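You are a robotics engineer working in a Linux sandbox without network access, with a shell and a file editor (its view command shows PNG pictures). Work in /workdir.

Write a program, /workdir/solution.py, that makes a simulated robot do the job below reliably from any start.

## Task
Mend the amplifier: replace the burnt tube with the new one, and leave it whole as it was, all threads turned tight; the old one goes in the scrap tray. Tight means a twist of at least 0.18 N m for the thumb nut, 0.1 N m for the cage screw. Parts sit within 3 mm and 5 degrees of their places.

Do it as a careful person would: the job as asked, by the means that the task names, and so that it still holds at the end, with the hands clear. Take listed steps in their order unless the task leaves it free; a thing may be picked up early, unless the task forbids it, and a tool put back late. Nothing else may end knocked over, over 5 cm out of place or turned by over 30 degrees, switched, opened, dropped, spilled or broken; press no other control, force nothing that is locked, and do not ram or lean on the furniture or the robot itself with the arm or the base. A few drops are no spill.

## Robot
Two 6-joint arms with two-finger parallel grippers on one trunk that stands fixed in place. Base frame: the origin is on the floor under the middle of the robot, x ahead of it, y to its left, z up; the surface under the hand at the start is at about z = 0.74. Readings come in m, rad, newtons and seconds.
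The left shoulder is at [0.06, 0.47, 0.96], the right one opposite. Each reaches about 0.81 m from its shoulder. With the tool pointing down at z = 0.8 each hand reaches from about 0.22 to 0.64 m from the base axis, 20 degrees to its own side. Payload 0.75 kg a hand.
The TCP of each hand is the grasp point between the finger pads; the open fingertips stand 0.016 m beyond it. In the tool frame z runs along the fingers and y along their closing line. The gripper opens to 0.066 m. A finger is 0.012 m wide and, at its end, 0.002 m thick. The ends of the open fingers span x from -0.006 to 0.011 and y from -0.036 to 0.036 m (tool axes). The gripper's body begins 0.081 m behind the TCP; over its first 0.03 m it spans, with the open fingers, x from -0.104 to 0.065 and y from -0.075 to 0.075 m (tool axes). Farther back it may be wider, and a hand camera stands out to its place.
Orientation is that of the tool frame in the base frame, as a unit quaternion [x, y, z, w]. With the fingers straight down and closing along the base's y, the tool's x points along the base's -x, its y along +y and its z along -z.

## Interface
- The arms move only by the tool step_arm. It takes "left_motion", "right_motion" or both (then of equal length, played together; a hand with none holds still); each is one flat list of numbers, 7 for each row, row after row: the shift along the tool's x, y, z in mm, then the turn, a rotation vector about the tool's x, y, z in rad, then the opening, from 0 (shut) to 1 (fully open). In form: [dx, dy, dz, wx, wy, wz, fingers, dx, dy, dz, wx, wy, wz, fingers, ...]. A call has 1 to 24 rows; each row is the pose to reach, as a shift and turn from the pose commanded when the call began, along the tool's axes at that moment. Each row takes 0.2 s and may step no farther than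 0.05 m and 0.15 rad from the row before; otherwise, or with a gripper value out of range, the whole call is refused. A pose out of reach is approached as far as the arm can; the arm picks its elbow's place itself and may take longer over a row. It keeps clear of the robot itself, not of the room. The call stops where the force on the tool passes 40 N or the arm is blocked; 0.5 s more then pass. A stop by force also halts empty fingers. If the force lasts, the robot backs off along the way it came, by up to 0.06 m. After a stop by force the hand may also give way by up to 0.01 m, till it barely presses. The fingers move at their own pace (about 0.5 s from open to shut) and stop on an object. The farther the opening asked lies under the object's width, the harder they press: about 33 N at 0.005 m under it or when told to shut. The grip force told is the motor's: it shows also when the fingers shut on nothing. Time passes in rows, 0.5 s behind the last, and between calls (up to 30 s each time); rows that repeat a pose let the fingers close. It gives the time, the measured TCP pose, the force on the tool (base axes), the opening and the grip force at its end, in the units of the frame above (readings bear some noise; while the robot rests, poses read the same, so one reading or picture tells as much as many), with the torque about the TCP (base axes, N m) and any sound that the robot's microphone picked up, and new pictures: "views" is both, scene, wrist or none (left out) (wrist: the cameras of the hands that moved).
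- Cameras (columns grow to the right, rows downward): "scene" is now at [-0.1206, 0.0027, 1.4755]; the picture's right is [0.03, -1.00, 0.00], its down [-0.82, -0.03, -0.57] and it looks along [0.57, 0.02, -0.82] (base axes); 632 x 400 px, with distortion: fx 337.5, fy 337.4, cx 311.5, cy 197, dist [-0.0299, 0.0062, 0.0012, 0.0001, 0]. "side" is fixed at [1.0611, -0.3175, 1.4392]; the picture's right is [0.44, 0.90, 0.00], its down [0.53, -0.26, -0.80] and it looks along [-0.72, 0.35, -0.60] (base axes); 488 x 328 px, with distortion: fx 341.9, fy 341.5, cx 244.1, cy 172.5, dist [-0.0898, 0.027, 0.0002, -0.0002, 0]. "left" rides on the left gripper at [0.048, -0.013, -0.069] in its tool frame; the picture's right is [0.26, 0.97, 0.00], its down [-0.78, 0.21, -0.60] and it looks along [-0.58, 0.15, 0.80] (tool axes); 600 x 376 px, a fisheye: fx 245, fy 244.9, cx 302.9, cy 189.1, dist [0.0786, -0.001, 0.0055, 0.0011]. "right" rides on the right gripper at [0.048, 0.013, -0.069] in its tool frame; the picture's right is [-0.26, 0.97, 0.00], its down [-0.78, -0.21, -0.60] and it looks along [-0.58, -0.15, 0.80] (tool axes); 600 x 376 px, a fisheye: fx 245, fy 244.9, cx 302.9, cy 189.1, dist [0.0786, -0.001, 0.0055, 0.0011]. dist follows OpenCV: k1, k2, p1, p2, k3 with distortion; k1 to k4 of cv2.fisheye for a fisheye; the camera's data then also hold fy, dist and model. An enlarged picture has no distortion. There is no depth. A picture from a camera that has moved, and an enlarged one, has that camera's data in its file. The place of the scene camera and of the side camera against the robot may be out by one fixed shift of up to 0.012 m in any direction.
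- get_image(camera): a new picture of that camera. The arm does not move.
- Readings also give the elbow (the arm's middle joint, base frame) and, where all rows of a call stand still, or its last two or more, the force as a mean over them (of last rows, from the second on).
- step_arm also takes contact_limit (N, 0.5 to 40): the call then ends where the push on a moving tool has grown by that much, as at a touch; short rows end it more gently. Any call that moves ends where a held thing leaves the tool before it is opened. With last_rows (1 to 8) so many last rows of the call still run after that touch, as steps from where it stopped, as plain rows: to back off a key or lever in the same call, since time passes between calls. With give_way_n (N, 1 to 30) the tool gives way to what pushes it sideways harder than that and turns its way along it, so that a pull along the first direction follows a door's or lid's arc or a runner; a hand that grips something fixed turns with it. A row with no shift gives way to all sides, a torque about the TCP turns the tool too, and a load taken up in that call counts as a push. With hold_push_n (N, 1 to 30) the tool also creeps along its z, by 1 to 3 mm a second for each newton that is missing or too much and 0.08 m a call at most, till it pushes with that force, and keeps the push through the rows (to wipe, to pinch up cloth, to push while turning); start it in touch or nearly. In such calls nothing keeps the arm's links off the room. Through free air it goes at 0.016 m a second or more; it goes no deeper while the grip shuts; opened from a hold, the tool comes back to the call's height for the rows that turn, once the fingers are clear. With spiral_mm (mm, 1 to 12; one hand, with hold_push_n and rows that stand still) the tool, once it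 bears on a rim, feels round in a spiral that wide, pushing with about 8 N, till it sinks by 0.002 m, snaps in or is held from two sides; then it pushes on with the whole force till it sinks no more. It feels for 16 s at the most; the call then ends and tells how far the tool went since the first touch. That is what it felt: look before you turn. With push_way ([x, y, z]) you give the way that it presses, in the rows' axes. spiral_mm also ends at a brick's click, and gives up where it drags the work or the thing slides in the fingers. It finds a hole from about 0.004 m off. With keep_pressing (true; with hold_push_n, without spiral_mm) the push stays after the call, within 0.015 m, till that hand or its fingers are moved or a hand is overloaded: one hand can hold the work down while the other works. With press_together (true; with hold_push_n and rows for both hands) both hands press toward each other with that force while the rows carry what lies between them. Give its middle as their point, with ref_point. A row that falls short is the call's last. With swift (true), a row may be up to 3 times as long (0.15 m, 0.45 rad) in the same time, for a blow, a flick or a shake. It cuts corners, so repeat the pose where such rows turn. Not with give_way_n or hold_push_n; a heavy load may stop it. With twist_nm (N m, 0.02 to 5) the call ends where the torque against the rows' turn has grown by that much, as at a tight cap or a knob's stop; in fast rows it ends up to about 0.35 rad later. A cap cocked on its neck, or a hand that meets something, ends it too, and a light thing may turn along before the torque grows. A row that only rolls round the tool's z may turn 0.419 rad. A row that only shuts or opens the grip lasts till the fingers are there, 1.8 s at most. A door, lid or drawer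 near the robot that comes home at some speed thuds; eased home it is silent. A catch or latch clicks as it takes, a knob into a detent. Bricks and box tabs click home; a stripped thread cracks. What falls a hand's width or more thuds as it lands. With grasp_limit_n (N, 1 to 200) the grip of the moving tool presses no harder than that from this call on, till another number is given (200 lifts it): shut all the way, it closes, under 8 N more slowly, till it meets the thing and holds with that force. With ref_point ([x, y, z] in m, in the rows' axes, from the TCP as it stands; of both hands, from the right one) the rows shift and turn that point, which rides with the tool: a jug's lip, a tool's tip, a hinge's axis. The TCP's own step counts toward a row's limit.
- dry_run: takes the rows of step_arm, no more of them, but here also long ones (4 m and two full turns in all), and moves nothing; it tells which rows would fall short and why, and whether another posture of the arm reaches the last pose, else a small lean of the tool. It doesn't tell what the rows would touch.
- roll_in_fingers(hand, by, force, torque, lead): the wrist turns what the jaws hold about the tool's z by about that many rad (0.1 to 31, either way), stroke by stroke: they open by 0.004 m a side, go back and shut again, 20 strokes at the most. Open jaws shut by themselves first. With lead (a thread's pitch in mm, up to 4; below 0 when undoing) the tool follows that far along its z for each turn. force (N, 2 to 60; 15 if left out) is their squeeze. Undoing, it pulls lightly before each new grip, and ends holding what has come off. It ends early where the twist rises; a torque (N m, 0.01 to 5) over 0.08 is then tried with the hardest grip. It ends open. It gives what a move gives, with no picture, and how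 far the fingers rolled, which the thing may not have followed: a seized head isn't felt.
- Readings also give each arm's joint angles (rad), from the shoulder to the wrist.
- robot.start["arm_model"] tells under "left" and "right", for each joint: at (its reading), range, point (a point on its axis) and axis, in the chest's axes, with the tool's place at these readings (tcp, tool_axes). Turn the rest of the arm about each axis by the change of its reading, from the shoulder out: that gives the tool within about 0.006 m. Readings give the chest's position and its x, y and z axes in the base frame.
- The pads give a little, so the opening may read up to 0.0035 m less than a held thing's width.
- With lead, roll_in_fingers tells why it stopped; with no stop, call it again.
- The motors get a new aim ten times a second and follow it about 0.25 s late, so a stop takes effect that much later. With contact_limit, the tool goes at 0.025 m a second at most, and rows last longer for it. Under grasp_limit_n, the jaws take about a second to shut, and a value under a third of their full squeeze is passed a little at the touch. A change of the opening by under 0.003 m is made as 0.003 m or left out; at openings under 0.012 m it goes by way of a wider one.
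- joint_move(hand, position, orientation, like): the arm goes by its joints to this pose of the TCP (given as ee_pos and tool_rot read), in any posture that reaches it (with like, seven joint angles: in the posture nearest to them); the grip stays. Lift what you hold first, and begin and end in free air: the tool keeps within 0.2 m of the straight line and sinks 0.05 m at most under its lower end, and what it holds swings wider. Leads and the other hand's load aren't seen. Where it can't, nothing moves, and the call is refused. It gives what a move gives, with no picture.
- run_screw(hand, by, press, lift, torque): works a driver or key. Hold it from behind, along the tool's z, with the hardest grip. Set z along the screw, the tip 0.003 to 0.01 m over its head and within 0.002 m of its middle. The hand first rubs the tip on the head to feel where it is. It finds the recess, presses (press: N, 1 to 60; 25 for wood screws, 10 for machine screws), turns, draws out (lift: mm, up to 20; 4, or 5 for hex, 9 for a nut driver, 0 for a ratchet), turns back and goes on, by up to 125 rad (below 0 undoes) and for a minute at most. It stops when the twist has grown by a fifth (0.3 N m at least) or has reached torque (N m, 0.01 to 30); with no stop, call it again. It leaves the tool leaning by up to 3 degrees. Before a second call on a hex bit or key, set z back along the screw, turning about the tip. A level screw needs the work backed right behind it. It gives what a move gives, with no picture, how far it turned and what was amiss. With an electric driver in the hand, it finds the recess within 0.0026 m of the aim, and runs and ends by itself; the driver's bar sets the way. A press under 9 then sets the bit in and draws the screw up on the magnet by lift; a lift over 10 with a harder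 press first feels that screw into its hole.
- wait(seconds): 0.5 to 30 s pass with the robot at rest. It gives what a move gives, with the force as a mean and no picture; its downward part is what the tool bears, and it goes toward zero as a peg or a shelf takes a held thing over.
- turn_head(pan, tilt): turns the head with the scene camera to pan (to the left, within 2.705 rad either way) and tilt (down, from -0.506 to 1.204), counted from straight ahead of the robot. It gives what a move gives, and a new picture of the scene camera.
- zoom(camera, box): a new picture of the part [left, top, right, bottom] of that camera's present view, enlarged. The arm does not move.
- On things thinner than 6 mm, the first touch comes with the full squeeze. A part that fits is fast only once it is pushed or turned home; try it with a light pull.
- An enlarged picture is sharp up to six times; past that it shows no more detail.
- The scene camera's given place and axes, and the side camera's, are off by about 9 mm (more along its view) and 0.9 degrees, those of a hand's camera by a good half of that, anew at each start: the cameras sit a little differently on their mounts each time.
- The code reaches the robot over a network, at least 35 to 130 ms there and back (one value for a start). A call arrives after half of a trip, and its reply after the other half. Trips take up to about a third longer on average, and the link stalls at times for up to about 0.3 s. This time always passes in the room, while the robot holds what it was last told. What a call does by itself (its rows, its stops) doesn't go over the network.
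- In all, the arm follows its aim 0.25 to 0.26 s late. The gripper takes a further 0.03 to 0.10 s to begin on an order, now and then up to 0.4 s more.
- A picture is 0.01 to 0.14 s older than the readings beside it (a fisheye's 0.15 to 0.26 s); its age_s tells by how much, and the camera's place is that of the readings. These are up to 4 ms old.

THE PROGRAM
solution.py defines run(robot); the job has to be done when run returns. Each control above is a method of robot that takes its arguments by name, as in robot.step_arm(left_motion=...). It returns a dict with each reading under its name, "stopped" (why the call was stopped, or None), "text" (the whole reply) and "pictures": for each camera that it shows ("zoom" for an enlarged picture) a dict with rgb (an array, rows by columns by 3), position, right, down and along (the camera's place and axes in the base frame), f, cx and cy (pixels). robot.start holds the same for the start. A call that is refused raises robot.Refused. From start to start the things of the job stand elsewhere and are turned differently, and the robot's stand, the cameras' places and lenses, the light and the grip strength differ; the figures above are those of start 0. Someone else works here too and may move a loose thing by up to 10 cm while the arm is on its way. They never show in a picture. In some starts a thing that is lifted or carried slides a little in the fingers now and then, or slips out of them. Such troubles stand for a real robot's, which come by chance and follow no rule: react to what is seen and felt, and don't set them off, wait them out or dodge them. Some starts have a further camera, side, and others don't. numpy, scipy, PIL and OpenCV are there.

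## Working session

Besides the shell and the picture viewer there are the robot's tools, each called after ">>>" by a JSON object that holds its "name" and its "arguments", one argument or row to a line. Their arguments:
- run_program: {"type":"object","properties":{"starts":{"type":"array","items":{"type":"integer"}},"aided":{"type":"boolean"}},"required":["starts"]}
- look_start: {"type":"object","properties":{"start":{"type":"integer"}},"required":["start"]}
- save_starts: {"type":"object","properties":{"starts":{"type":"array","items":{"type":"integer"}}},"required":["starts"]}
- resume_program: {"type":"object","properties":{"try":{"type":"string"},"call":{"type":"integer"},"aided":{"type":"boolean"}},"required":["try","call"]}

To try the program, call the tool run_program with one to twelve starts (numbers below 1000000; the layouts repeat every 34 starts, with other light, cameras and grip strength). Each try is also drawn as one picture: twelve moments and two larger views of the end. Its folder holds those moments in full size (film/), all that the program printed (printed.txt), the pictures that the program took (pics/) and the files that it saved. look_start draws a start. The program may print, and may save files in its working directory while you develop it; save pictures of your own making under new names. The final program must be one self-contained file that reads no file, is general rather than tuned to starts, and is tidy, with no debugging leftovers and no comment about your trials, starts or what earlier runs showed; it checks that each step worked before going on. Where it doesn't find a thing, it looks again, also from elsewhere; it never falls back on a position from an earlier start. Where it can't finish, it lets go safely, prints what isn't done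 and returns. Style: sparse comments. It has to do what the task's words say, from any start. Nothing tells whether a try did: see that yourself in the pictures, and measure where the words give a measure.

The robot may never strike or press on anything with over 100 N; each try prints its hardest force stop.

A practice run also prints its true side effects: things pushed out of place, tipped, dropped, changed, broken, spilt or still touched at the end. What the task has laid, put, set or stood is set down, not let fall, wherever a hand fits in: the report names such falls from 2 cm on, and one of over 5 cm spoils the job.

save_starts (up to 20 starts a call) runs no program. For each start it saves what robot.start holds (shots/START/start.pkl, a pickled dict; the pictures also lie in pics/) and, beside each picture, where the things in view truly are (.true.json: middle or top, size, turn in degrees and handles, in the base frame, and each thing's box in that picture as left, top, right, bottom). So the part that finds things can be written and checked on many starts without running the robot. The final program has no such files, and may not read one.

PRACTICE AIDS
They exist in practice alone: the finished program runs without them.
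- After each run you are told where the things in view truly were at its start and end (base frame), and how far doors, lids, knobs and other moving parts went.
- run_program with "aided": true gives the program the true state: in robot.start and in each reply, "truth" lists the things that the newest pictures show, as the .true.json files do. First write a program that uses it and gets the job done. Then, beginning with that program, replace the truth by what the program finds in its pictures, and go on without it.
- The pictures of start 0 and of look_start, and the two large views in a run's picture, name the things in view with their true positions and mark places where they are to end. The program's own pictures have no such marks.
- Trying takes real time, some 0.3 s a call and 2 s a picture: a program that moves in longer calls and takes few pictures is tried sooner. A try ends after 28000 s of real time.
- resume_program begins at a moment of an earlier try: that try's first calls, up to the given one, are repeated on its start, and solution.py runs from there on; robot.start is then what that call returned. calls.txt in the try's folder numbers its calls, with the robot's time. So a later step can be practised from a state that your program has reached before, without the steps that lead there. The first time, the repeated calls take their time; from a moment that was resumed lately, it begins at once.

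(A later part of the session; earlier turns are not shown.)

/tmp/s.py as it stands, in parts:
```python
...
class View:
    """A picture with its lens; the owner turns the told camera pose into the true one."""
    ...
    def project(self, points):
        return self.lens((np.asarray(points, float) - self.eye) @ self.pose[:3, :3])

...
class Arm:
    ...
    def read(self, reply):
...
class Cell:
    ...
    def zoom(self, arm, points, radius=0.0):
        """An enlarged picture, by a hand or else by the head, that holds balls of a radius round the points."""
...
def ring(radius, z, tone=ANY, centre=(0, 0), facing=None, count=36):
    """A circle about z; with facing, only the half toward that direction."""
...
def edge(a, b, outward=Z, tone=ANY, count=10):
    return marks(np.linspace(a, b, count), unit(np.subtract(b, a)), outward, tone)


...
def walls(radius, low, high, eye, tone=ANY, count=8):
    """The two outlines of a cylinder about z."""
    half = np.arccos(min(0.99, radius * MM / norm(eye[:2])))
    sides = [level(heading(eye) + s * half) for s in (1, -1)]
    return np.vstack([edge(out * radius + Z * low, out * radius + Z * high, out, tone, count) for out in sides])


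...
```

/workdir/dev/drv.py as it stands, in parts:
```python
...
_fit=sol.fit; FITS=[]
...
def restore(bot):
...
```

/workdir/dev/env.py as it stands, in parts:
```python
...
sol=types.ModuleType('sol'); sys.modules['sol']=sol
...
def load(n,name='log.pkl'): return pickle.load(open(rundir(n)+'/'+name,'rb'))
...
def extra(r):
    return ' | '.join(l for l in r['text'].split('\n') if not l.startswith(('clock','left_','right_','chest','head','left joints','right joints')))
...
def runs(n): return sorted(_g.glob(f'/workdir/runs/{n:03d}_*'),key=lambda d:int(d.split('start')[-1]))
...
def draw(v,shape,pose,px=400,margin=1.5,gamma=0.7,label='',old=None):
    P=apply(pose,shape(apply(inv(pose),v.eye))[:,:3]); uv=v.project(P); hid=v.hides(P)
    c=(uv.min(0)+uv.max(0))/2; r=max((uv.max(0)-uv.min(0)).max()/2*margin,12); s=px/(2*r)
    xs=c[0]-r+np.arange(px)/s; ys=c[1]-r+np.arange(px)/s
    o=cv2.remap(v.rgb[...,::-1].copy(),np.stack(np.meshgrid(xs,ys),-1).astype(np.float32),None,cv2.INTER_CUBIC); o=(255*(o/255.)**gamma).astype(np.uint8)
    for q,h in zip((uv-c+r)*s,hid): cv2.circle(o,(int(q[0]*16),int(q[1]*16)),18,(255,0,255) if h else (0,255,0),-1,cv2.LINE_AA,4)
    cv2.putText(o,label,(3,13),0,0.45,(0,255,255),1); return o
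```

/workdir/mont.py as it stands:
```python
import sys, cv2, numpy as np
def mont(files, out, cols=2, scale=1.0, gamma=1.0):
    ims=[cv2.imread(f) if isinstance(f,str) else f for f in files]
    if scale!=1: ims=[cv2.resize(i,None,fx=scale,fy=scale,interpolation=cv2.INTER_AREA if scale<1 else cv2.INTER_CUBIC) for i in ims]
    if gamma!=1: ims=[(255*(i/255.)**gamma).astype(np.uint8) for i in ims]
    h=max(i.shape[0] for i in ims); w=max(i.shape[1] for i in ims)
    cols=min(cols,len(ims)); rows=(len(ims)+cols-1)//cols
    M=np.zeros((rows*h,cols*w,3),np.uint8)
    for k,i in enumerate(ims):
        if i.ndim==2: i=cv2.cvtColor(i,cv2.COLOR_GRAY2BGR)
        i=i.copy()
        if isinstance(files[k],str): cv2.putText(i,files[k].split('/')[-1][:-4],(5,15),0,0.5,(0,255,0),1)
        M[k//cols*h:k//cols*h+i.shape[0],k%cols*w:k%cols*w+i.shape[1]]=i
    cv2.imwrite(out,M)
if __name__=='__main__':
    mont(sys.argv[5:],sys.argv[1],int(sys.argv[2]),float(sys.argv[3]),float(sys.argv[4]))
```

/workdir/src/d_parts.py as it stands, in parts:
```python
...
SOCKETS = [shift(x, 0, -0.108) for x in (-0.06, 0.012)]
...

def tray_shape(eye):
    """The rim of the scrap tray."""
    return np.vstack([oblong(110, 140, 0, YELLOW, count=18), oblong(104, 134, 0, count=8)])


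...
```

>>> {"name": "resume_program", "arguments": {
  "try": "059_start123",
  "call": 385,
  "aided": true
}}

```text
start 123: the program crashed; ended at 762 s after 1 calls; force stops 0; side effects: pa tube new is still touched; picture: runs/061_start123/film.png
truly, at the start (base frame, m): tube retainer bar middle [0.359, 0.084, 0.879], turned -90.0 degrees; tube cage middle [0.359, 0.06, 0.873], turned -90.0 degrees; rectifier tube middle [0.359, -0.006, 0.838], turned -90.0 degrees; tube middle [0.359, 0.048, 0.842], turned -90.0 degrees; tube middle [0.298, -0.224, 0.758], turned -5.0 degrees; thumb nut middle [0.359, 0.084, 0.893], turned -90.0 degrees; cage screw middle [0.359, 0.168, 0.916], turned -90.0 degrees; cage screw middle [0.359, -0.048, 0.916], turned -90.0 degrees; burnt tube middle [0.359, 0.12, 0.842], turned -90.0 degrees; scrap top [0.416, -0.297, 0.744], turned -94.0 degrees; tube power amplifier middle [0.395, 0.06, 0.829], turned -90.0 degrees; cross screwdriver middle [0.471, -0.171, 0.755], turned 18.0 degrees; scrap tray middle [0.416, -0.297, 0.756], turned -94.0 degrees
truly, at the end (base frame, m): tube retainer bar middle [0.412, 0.289, 0.746], turned 1.0 degrees; tube cage middle [0.472, 0.438, 0.817], turned 0.0 degrees; rectifier tube middle [0.359, -0.006, 0.838], turned -90.0 degrees; tube middle [0.359, 0.048, 0.842], turned -90.0 degrees; tube middle [0.359, 0.119, 0.858], turned -96.0 degrees; thumb nut middle [0.276, 0.303, 0.748], turned -30.0 degrees; cage screw middle [0.364, 0.438, 0.86], turned 143.0 degrees; burnt tube middle [0.409, -0.305, 0.759], turned -117.0 degrees; scrap top [0.416, -0.297, 0.744], turned -94.0 degrees; tube power amplifier middle [0.395, 0.06, 0.829], turned -90.0 degrees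; scrap tray middle [0.416, -0.297, 0.756], turned -94.0 degrees; cross screwdriver middle [0.471, -0.171, 0.755], turned 18.0 degrees; leaflet middle [0.71, 0.085, 0.873], turned -91.0 degrees; medium diffuser block middle [0.53, -0.585, 0.778], turned 95.0 degrees
Traceback (most recent call last):
  File "solution.py", line 4, in run
    r=robot.get_image(camera='left'); print(r['left_ee_pos'],r['left_tool_rot'],[(t['name'],t['centre'],t['yaw'],t['tilt']) for t in r['truth'] if t['name']=='tube'])
                                            ~^^^^^^^^^^^^^^^
KeyError: 'left_ee_pos'
```

```bash
cd /workdir; cat > solution.py <<'E'
exec(open('/workdir/dev/env.py').read())
def run(robot):
    os.makedirs('s',exist_ok=True); s=robot.start
    print(s['left_ee_pos'],s['left_tool_rot'])
    r2=robot.zoom(camera='left',box=[220,120,400,300]); cv2.imwrite('s/left.png',r2['pictures']['zoom']['rgb'][...,::-1])
    r=robot.get_image(camera='scene'); v=View(r['pictures']['scene']); p=np.array(s['left_ee_pos'])-Z*0.055
    uv=v.project(p); r2=robot.zoom(camera='scene',box=[int(uv[0]-40),int(uv[1]-30),int(uv[0]+40),int(uv[1]+30)]); cv2.imwrite('s/head.png',r2['pictures']['zoom']['rgb'][...,::-1])
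    print(r2['pictures']['zoom']['rgb'].shape)
E
```

```text
(no output)
```

>>> {"name": "resume_program", "arguments": {
  "try": "059_start123",
  "call": 385
}}

```text
start 123: the program ran to its end; ended at 762 s after 3 calls; force stops 0; side effects: pa tube new is still touched; picture: runs/062_start123/film.png
truly, at the start (base frame, m): tube retainer bar middle [0.359, 0.084, 0.879], turned -90.0 degrees; tube cage middle [0.359, 0.06, 0.873], turned -90.0 degrees; rectifier tube middle [0.359, -0.006, 0.838], turned -90.0 degrees; tube middle [0.359, 0.048, 0.842], turned -90.0 degrees; tube middle [0.298, -0.224, 0.758], turned -5.0 degrees; thumb nut middle [0.359, 0.084, 0.893], turned -90.0 degrees; cage screw middle [0.359, 0.168, 0.916], turned -90.0 degrees; cage screw middle [0.359, -0.048, 0.916], turned -90.0 degrees; burnt tube middle [0.359, 0.12, 0.842], turned -90.0 degrees; scrap top [0.416, -0.297, 0.744], turned -94.0 degrees; tube power amplifier middle [0.395, 0.06, 0.829], turned -90.0 degrees; cross screwdriver middle [0.471, -0.171, 0.755], turned 18.0 degrees; scrap tray middle [0.416, -0.297, 0.756], turned -94.0 degrees
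truly, at the end (base frame, m): tube retainer bar middle [0.412, 0.289, 0.746], turned 1.0 degrees; tube cage middle [0.472, 0.438, 0.817], turned 0.0 degrees; rectifier tube middle [0.359, -0.006, 0.838], turned -90.0 degrees; tube middle [0.359, 0.048, 0.842], turned -90.0 degrees; tube middle [0.359, 0.119, 0.858], turned -91.0 degrees; thumb nut middle [0.276, 0.303, 0.748], turned -30.0 degrees; cage screw middle [0.364, 0.438, 0.86], turned 143.0 degrees; burnt tube middle [0.409, -0.305, 0.759], turned -117.0 degrees; scrap top [0.416, -0.297, 0.744], turned -94.0 degrees; tube power amplifier middle [0.395, 0.06, 0.829], turned -90.0 degrees; scrap tray middle [0.416, -0.297, 0.756], turned -94.0 degrees; cross screwdriver middle [0.471, -0.171, 0.755], turned 18.0 degrees; leaflet middle [0.71, 0.085, 0.873], turned -91.0 degrees; medium diffuser block middle [0.53, -0.585, 0.778], turned 95.0 degrees
[0.3612, 0.1274, 0.8941] [0.711, -0.703, -0.002, -0.002]
(396, 632, 3)
```

```bash
cd /workdir; rm -f v/a.png; python - <<'E'
exec(open('/workdir/dev/env.py').read())
d=sorted(_g.glob('runs/*_start123'))[-1]
ims=[cv2.imread(f'{d}/s/{n}.png') for n in ('left','head')]
ims=[cv2.resize((255*(i/255.)**0.7).astype(np.uint8),(int(i.shape[1]*600/i.shape[0]),600)) for i in ims]
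cv2.imwrite('v/a.png',np.hstack(ims))
E
```

```text
(no output)
```

View /workdir/v/a.png

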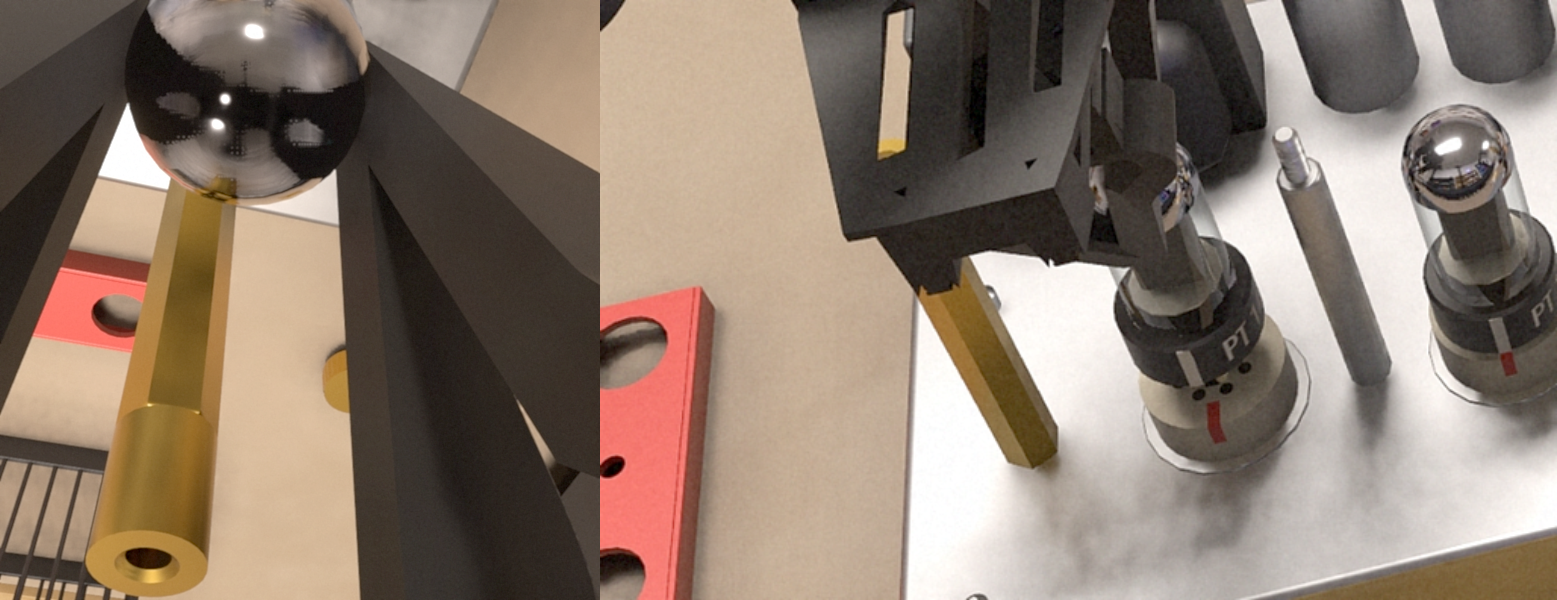

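```bash
cd /workdir; cat > solution.py <<'E'
exec(open('/workdir/dev/env.py').read())
def run(robot):
    os.makedirs('s',exist_ok=True); s=robot.start
    for k in range(8):
        r=robot.zoom(camera='scene',box=[250,130,330,190])
        print([(t['centre'],t['yaw'],t['tilt']) for t in r['truth'] if t['name']=='tube']); cv2.imwrite(f's/{k}.png',r['pictures']['zoom']['rgb'][...,::-1])
        if k>3: robot.wait(seconds=1)
E
```

```text
(no output)
```

>>> {"name": "resume_program", "arguments": {
  "try": "059_start123",
  "call": 385,
  "aided": true
}}

```text
start 123: the program ran to its end; ended at 769 s after 12 calls; force stops 0; side effects: pa tube new is still touched; picture: runs/063_start123/film.png
truly, at the start (base frame, m): tube retainer bar middle [0.359, 0.084, 0.879], turned -90.0 degrees; tube cage middle [0.359, 0.06, 0.873], turned -90.0 degrees; rectifier tube middle [0.359, -0.006, 0.838], turned -90.0 degrees; tube middle [0.359, 0.048, 0.842], turned -90.0 degrees; tube middle [0.298, -0.224, 0.758], turned -5.0 degrees; thumb nut middle [0.359, 0.084, 0.893], turned -90.0 degrees; cage screw middle [0.359, 0.168, 0.916], turned -90.0 degrees; cage screw middle [0.359, -0.048, 0.916], turned -90.0 degrees; burnt tube middle [0.359, 0.12, 0.842], turned -90.0 degrees; scrap top [0.416, -0.297, 0.744], turned -94.0 degrees; tube power amplifier middle [0.395, 0.06, 0.829], turned -90.0 degrees; cross screwdriver middle [0.471, -0.171, 0.755], turned 18.0 degrees; scrap tray middle [0.416, -0.297, 0.756], turned -94.0 degrees
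truly, at the end (base frame, m): tube retainer bar middle [0.412, 0.289, 0.746], turned 1.0 degrees; tube cage middle [0.472, 0.438, 0.817], turned 0.0 degrees; rectifier tube middle [0.359, -0.006, 0.838], turned -90.0 degrees; tube middle [0.359, 0.048, 0.842], turned -90.0 degrees; tube middle [0.359, 0.12, 0.857], turned -91.0 degrees; thumb nut middle [0.276, 0.303, 0.748], turned -30.0 degrees; cage screw middle [0.364, 0.438, 0.86], turned 143.0 degrees; burnt tube middle [0.409, -0.305, 0.759], turned -117.0 degrees; scrap top [0.416, -0.297, 0.744], turned -94.0 degrees; tube power amplifier middle [0.395, 0.06, 0.829], turned -90.0 degrees; scrap tray middle [0.416, -0.297, 0.756], turned -94.0 degrees; cross screwdriver middle [0.471, -0.171, 0.755], turned 18.0 degrees; leaflet middle [0.71, 0.085, 0.873], turned -91.0 degrees; medium diffuser block middle [0.53, -0.585, 0.778], turned 95.0 degrees
[([0.359, 0.048, 0.842], -90.0, 0), ([0.359, 0.119, 0.858], -91.0, 1)]
[([0.359, 0.048, 0.842], -90.0, 0), ([0.359, 0.119, 0.858], -91.0, 1)]
[([0.359, 0.048, 0.842], -90.0, 0), ([0.359, 0.119, 0.858], -91.0, 1)]
[([0.359, 0.048, 0.842], -90.0, 0), ([0.359, 0.119, 0.858], -91.0, 1)]
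[([0.359, 0.048, 0.842], -90.0, 0), ([0.359, 0.119, 0.858], -91.0, 1)]
[([0.359, 0.048, 0.842], -90.0, 0), ([0.359, 0.12, 0.858], -91.0, 1)]
[([0.359, 0.048, 0.842], -90.0, 0), ([0.359, 0.12, 0.858], -91.0, 1)]
[([0.359, 0.048, 0.842], -90.0, 0), ([0.359, 0.12, 0.857], -91.0, 1)]
```

```bash
cd /workdir; cat > solution.py <<'E'
exec(open('/workdir/dev/env.py').read())
def run(robot):
    out=[]
    def look(tag,r0=None):
        r=robot.zoom(camera='scene',box=[255,135,325,190]); T=[(t['centre'],t['yaw'],t['tilt']) for t in r['truth'] if t['name']=='tube']
        out.append((tag,r['pictures']['zoom'],T)); print(tag,T[-1:],r0 and (r0['left_joint angles'][-1],r0['left_moment'],r0['left_ft_force'],extra(r0)))
    mv=lambda rows: robot.step_arm(left_motion=[float(x) for row in rows for x in row])
    look('turned',mv([[0,0,0,0,0,0.1,0]]*2))
    look('down',mv([[0,0,z,0,0,0,0] for z in (4,8,12,16,20,24,28,32,32)]))
    look('down2',mv([[0,0,z,0,0,0,0] for z in (3,6,6)]))
    look('up',mv([[0,0,z,0,0,0,0] for z in (-5,-10,-10)]))
    for k in range(5): look(f'back{k}',mv([[0,0,0,0,0,-0.05,0]]*2))
    look('open',mv([[0,0,0,0,0,0,0.6]]*2))
    pickle.dump(out,open('o.pkl','wb'))
E
```

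```text
(no output)
```

>>> {"name": "resume_program", "arguments": {
  "try": "059_start123",
  "call": 385,
  "aided": true
}}

```text
start 123: the program ran to its end; ended at 775 s after 20 calls; force stops 0; side effects: none; picture: runs/064_start123/film.png
truly, at the start (base frame, m): tube retainer bar middle [0.359, 0.084, 0.879], turned -90.0 degrees; tube cage middle [0.359, 0.06, 0.873], turned -90.0 degrees; rectifier tube middle [0.359, -0.006, 0.838], turned -90.0 degrees; tube middle [0.359, 0.048, 0.842], turned -90.0 degrees; tube middle [0.298, -0.224, 0.758], turned -5.0 degrees; thumb nut middle [0.359, 0.084, 0.893], turned -90.0 degrees; cage screw middle [0.359, 0.168, 0.916], turned -90.0 degrees; cage screw middle [0.359, -0.048, 0.916], turned -90.0 degrees; burnt tube middle [0.359, 0.12, 0.842], turned -90.0 degrees; scrap top [0.416, -0.297, 0.744], turned -94.0 degrees; tube power amplifier middle [0.395, 0.06, 0.829], turned -90.0 degrees; cross screwdriver middle [0.471, -0.171, 0.755], turned 18.0 degrees; scrap tray middle [0.416, -0.297, 0.756], turned -94.0 degrees
truly, at the end (base frame, m): tube retainer bar middle [0.412, 0.289, 0.746], turned 1.0 degrees; tube cage middle [0.472, 0.438, 0.817], turned 0.0 degrees; rectifier tube middle [0.359, -0.006, 0.838], turned -90.0 degrees; tube middle [0.359, 0.048, 0.842], turned -90.0 degrees; tube middle [0.359, 0.12, 0.842], turned -96.0 degrees; thumb nut middle [0.276, 0.303, 0.748], turned -30.0 degrees; cage screw middle [0.364, 0.438, 0.86], turned 143.0 degrees; burnt tube middle [0.409, -0.305, 0.759], turned -117.0 degrees; scrap top [0.416, -0.297, 0.744], turned -94.0 degrees; tube power amplifier middle [0.395, 0.06, 0.829], turned -90.0 degrees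; cross screwdriver middle [0.471, -0.171, 0.755], turned 18.0 degrees; scrap tray middle [0.416, -0.297, 0.756], turned -94.0 degrees; leaflet middle [0.71, 0.085, 0.873], turned -91.0 degrees; medium diffuser block middle [0.53, -0.585, 0.778], turned 95.0 degrees
turned [([0.358, 0.121, 0.857], -97.0, 1)] (2.335, [0.17, -0.01, -0.02], [-2.0, 0.7, 2.0], '')
down [([0.359, 0.12, 0.842], -96.0, 1)] (2.332, [0.42, 0.73, -0.04], [0.3, -1.3, 26.0], 'heard: snap')
down2 [([0.359, 0.12, 0.842], -96.0, 1)] (2.33, [0.36, 0.85, -0.02], [-2.2, 2.6, 35.5], '')
up [([0.359, 0.12, 0.842], -96.0, 1)] (2.332, [-0.56, -0.19, 0.02], [-9.0, 10.3, 15.8], '')
back0 [([0.359, 0.12, 0.842], -96.0, 1)] (2.342, [-0.35, -0.02, -0.45], [-6.1, 8.3, 14.1], '')
back1 [([0.359, 0.12, 0.842], -96.0, 1)] (2.403, [-0.39, -0.11, -0.37], [-12.3, 13.8, 13.5], '')
back2 [([0.359, 0.12, 0.842], -96.0, 1)] (2.461, [-0.42, -0.16, -0.32], [-11.2, 10.7, 14.8], '')
back3 [([0.359, 0.12, 0.842], -96.0, 1)] (2.506, [-0.46, -0.2, -0.34], [-11.1, 14.6, 13.2], '')
back4 [([0.359, 0.12, 0.842], -96.0, 1)] (2.548, [-0.46, -0.15, -0.44], [-11.2, 12.7, 11.9], '')
open [([0.359, 0.12, 0.842], -96.0, 0)] (2.573, [0.38, 0.24, -0.11], [-2.7, 2.8, 3.4], '')
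```

```bash
cd /workdir; stat -c '%y %n' runs/06[0-4]*/solution.py runs/06[0-4]*/printed.txt | sort; cat runs/061_start123/printed.txt | tail -3; grep -n -B1 -A3 "^38[2-7] " runs/059_start123/calls.txt | head -20
```

```text
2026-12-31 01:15:14.259234657 +0000 runs/060_start68/solution.py
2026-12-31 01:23:52.983953335 +0000 runs/060_start68/printed.txt
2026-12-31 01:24:33.066494837 +0000 runs/061_start123/solution.py
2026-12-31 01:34:30.931980243 +0000 runs/061_start123/printed.txt
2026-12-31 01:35:49.178994420 +0000 runs/062_start123/solution.py
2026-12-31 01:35:53.583983729 +0000 runs/062_start123/printed.txt
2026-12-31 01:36:49.716509610 +0000 runs/063_start123/solution.py
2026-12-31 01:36:59.539986511 +0000 runs/063_start123/printed.txt
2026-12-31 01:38:02.945104527 +0000 runs/064_start123/solution.py
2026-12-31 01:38:21.411989964 +0000 runs/064_start123/printed.txt
    r=robot.get_image(camera='left'); print(r['left_ee_pos'],r['left_tool_rot'],[(t['name'],t['centre'],t['yaw'],t['tilt']) for t in r['truth'] if t['name']=='tube'])
                                            ~^^^^^^^^^^^^^^^
KeyError: 'left_ee_pos'
381-381 749.5 s zoom
382:382 754.3 s step_arm
383:383 757.6 s step_arm
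384:384 759.4 s step_arm
385:385 761.5 s step_arm
386:386 763.5 s step_arm
387:387 765.0 s step_arm
388-388 766.0 s step_arm
389-389 767.0 s step_arm
390-390 768.7 s step_arm
```

```bash
cd /workdir; python - <<'E'
s=open('src/d_parts.py').read()
s=s.replace('''def tray_shape(eye):''','''def tube_key_shape(eye):
    """The base of a plugged tube, with the white key line on its front."""
    line = [edge((s * 1.6, -16.6, 2), (s * 1.6, -16.6, 16), s * X, LIGHT, 12) for s in (1, -1)]
    return np.vstack([walls(16.5, 2, 16, eye, DARK, 10), ring(16.5, 0, DARK, facing=eye, count=44), *line])


def tray_shape(eye):''')
open('src/d_parts.py','w').write(s)
E
rm -f v/a.png; cat > dev/key2.py <<'E'
exec(open('/workdir/dev/drv.py').read())
class B: clock=None; start=None
b=B(); b.clock=float(sorted(_g.glob('runs/059_start123/ck_*scrap.pkl'))[0].split('ck_')[1].split('_')[0]); start_no=lambda:123
job=restore(b); sol.fit=_fit; ims=[]
for tag,pic,T in pickle.load(open('runs/064_start123/o.pkl','rb'))[1:]:
    v=View(pic)
    for k in (0,1):
        guess=job.head_error@job.deck@SOCKETS[k]
        M,q=_fit(tube_key_shape,guess,[v],(4,4,0),(0,0,12),0.25); g=gap(guess,M)
        print(tag,k,(g[:3]*1000).round(1),np.degrees(g[5]).round(1),round(q,2))
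        if tag in('down','open'): ims.append(draw(v,tube_key_shape,M,400,1.8))
mont(ims,'v/a.png',4,0.9)
E
python dev/key2.py
```

```text
restored /workdir/runs/059_start123/ck_603.5_scrap.pkl
down 0 [0. 0. 0.] 0.0 0.0
down 1 [0. 0. 0.] 0.0 0.0
down2 0 [0. 0. 0.] 0.0 0.0
down2 1 [0. 0. 0.] 0.0 0.0
up 0 [0. 0. 0.] 0.0 0.0
up 1 [0. 0. 0.] 0.0 0.0
back0 0 [0. 0. 0.] 0.0 0.0
back0 1 [0. 0. 0.] 0.0 0.0
back1 0 [0. 0. 0.] 0.0 0.0
back1 1 [0. 0. 0.] 0.0 0.0
back2 0 [0. 0. 0.] 0.0 0.0
back2 1 [0. 0. 0.] 0.0 0.0
back3 0 [0. 0. 0.] 0.0 0.0
back3 1 [0. 0. 0.] 0.0 0.0
back4 0 [0. 0. 0.] 0.0 0.0
back4 1 [0. 0. 0.] 0.0 0.0
open 0 [0. 0. 0.] 0.0 0.0
open 1 [0. 0. 0.] 0.0 0.0
```

View /workdir/v/a.png

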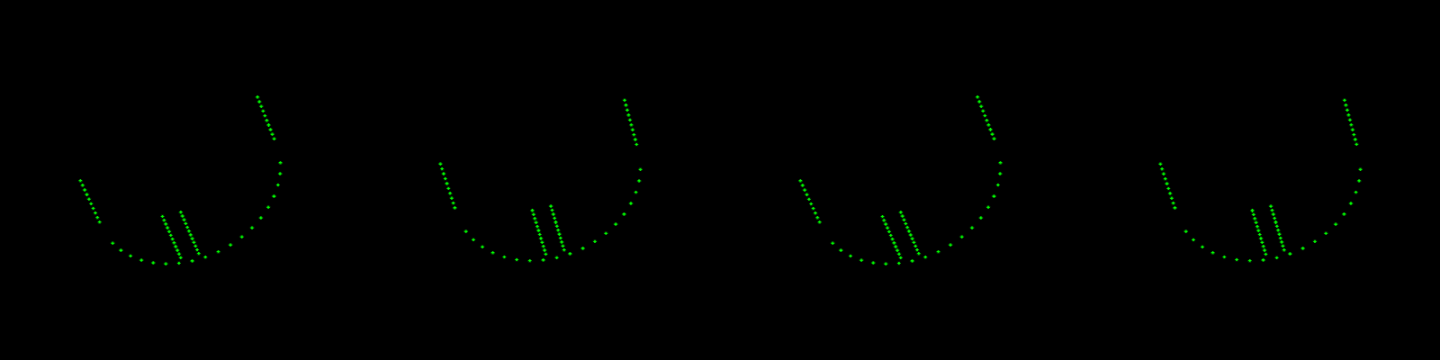

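```bash
cd /workdir; rm -f v/a.png; cat > dev/key2.py <<'E'
exec(open('/workdir/dev/drv.py').read())
import json
def pic(d,n):
    j=json.load(open(f'{d}/pics/{n:03d}_zoom.json')); j['rgb']=cv2.imread(f'{d}/pics/{n:03d}_zoom.png')[...,::-1].copy(); return View(j)
class B: clock=None; start=None
ims=[]
for d in runs(59)+runs(54):
    ck=_g.glob(d+'/ck_*new.pkl')
    if not ck: continue
    b=B(); b.clock=float(ck[0].split('ck_')[1].split('_')[0]); start_no=lambda:int(d.split('start')[-1]); job=restore(b)
    L=open(d+'/log.txt').read().splitlines(); i=[k for k,l in enumerate(L) if l.startswith('# snap new')][0]; v=pic(d,int(L[i-1].split()[0])); print(L[i][10:])
    for k in (0,1):
        guess=job.head_error@job.deck@SOCKETS[k]
        M,q=_fit(tube_key_shape,guess,[v],(4,4,0),(0,0,12),0.25); g=gap(guess,M)
        print('   ',k,(g[:3]*1000).round(1),np.degrees(g[5]).round(1),round(q,2))
        if k==0: ims.append(draw(v,tube_key_shape,M,300,1.8,label=d[5:]))
mont(ims,'v/a.png',6,0.9)
E
python dev/key2.py | grep -v restored
```

```text
Traceback (most recent call last):
  File "/workdir/dev/key2.py", line 11, in <module>
    L=open(d+'/log.txt').read().splitlines(); i=[k for k,l in enumerate(L) if l.startswith('# snap new')][0]; v=pic(d,int(L[i-1].split()[0])); print(L[i][10:])
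                                                                                                                ~~~^^^^^^^^^^^^^^^^^^^^^^^^^^
  File "/workdir/dev/key2.py", line 4, in pic
    j=json.load(open(f'{d}/pics/{n:03d}_zoom.json')); j['rgb']=cv2.imread(f'{d}/pics/{n:03d}_zoom.png')[...,::-1].copy(); return View(j)
                ~~~~^^^^^^^^^^^^^^^^^^^^^^^^^^^^^^^
FileNotFoundError: [Errno 2] No such file or directory: '/workdir/runs/059_start68/pics/361_zoom.json'
```

View /workdir/v/a.png

```text
The path /workdir/v/a.png does not exist. Please provide a valid path.
```

```bash
cd /workdir; ls runs/059_start68/pics | grep png | tr '\n' ' ' | cut -c1-1500; echo; cat runs/059_start68/pics/$(ls runs/059_start68/pics | grep zoom.json | tail -1); sed -n 360,362p runs/059_start68/calls.txt
```

```text
000_left.png 000_right.png 000_scene.png 000_side.png 006_left.png 007_right.png 009_left.png 010_right.png 013_left.png 014_right.png 017_left.png 018_right.png 020_left.png 021_right.png 024_left.png 025_right.png 027_left.png 028_right.png 032_left.png 033_right.png 036_left.png 037_right.png 039_left.png 040_right.png 043_left.png 044_right.png 046_left.png 047_right.png 050_left.png 051_right.png 053_left.png 054_right.png 062_zoom.png 065_zoom.png 067_zoom.png 114_zoom.png 116_zoom.png 118_zoom.png 174_zoom.png 198_zoom.png 200_zoom.png 202_zoom.png 238_zoom.png 257_zoom.png 305_left.png 307_left.png 309_left.png 322_zoom.png 324_zoom.png 334_right.png 339_right.png 347_right.png 349_right.png 351_right.png 352_zoom.png 367_zoom.png 369_zoom.png 371_zoom.png 379_zoom.png 381_zoom.png 383_zoom.png 385_zoom.png 387_zoom.png 389_zoom.png 406_zoom.png 411_left.png 413_left.png 415_left.png 425_zoom.png 436_left.png 438_left.png 440_left.png 450_zoom.png 526_zoom.png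 528_zoom.png 530_zoom.png 532_zoom.png 535_left.png 537_left.png 539_left.png 548_zoom.png 550_zoom.png 555_zoom.png 560_zoom.png 564_zoom.png 566_zoom.png 568_zoom.png 641_zoom.png 643_zoom.png 645_zoom.png 650_zoom.png 652_zoom.png 654_zoom.png 733_zoom.png 735_zoom.png 737_zoom.png 739_zoom.png 

{"position": [-0.1167, 0.0098, 1.4805], "right": [0.1079, -0.9942, 0.0], "down": [-0.7796, -0.0846, -0.6205], "along": [0.6169, 0.0669, -0.7842], "f": 1268.0, "cx": 467.8, "cy": 323.4, "age_s": 0.015}360 648.5 s wait
361 648.5 s zoom
362 649.5 s step_arm
```

```bash
cd /workdir; python - <<'E'
s=open('dev/key2.py').read()
s=s.replace("""    j=json.load(open(f'{d}/pics/{n:03d}_zoom.json')); j['rgb']=cv2.imread(f'{d}/pics/{n:03d}_zoom.png')""","""    k=sum(1 for l in open(d+'/calls.txt') if l.split()[-1]=='zoom' and int(l.split()[0])<n); f=sorted(_g.glob(d+'/pics/*_zoom.json'),key=lambda f:int(f.split('/')[-1].split('_')[0]))[k]
    j=json.load(open(f)); j['rgb']=cv2.imread(f[:-4]+'png')""")
open('dev/key2.py','w').write(s)
E
python dev/key2.py | grep -v restored
```

```text
 [('tube', [0.409, 0.098, 0.842], -90.0, 0), ('tube', [0.409, 0.17, 0.842], -86.0, 0)]
    0 [2.4 1.5 0. ] 3.5 0.82
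    1 [2.7 1.5 0. ] -0.1 0.82
 [('tube', [0.361, 0.146, 0.842], -45.0, 0), ('tube', [0.31, 0.197, 0.842], -46.0, 0)]
    0 [0. 0. 0.] 0.0 0.0
    1 [0. 0. 0.] 0.0 0.0
 [('tube', [0.409, -0.052, 0.843], -90.0, 0), ('tube', [0.409, 0.02, 0.842], -90.0, 0)]
    0 [0. 0. 0.] 0.0 0.0
    1 [ 4.  0. -0.] 0.5 0.76
 [('tube', [0.459, 0.098, 0.842], -90.0, 0), ('tube', [0.459, 0.17, 0.842], -91.0, 0)]
    0 [0. 0. 0.] 0.0 0.0
    1 [ 2.7  0.3 -0. ] -0.6 0.74
 [('tube', [0.359, 0.048, 0.842], -90.0, 0), ('tube', [0.359, 0.12, 0.842], -96.0, 0)]
    0 [0. 0. 0.] 0.0 0.0
    1 [0. 0. 0.] 0.0 0.0
 [('tube', [0.359, 0.048, 0.842], -90.0, 0), ('tube', [0.359, 0.12, 0.842], -90.0, 0)]
    0 [ 2.9  0.3 -0. ] 0.1 0.8
    1 [ 2.8 -0.  -0. ] -0.1 0.76
 [('tube', [0.408, -0.052, 0.842], -90.0, 0), ('tube', [0.409, 0.02, 0.842], -90.0, 0)]
    0 [ 1.1  0.3 -0. ] -0.4 0.81
    1 [ 0.4  0.2 -0. ] -0.9 0.79
 [('tube', [0.361, 0.146, 0.842], -45.0, 0), ('tube', [0.31, 0.197, 0.842], -46.0, 0)]
    0 [0. 0. 0.] 0.0 0.0
    1 [0. 0. 0.] 0.0 0.0
 [('tube', [0.409, -0.002, 0.842], -90.0, 0), ('tube', [0.409, 0.07, 0.842], -90.0, 0)]
    0 [0. 0. 0.] 0.0 0.0
    1 [ 2.3 -0.7 -0. ] -0.5 0.87
 [('tube', [0.409, -0.052, 0.842], -90.0, 0), ('tube', [0.409, 0.02, 0.842], -91.0, 0)]
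    0 [0. 0. 0.] 0.0 0.0
    1 [ 3.5  0.3 -0. ] 0.8 0.8
 [('tube', [0.359, 0.048, 0.842], -90.0, 0), ('tube', [0.359, 0.12, 0.842], -90.0, 0)]
    0 [0. 0. 0.] 0.0 0.0
    1 [0. 0. 0.] 0.0 0.0
```

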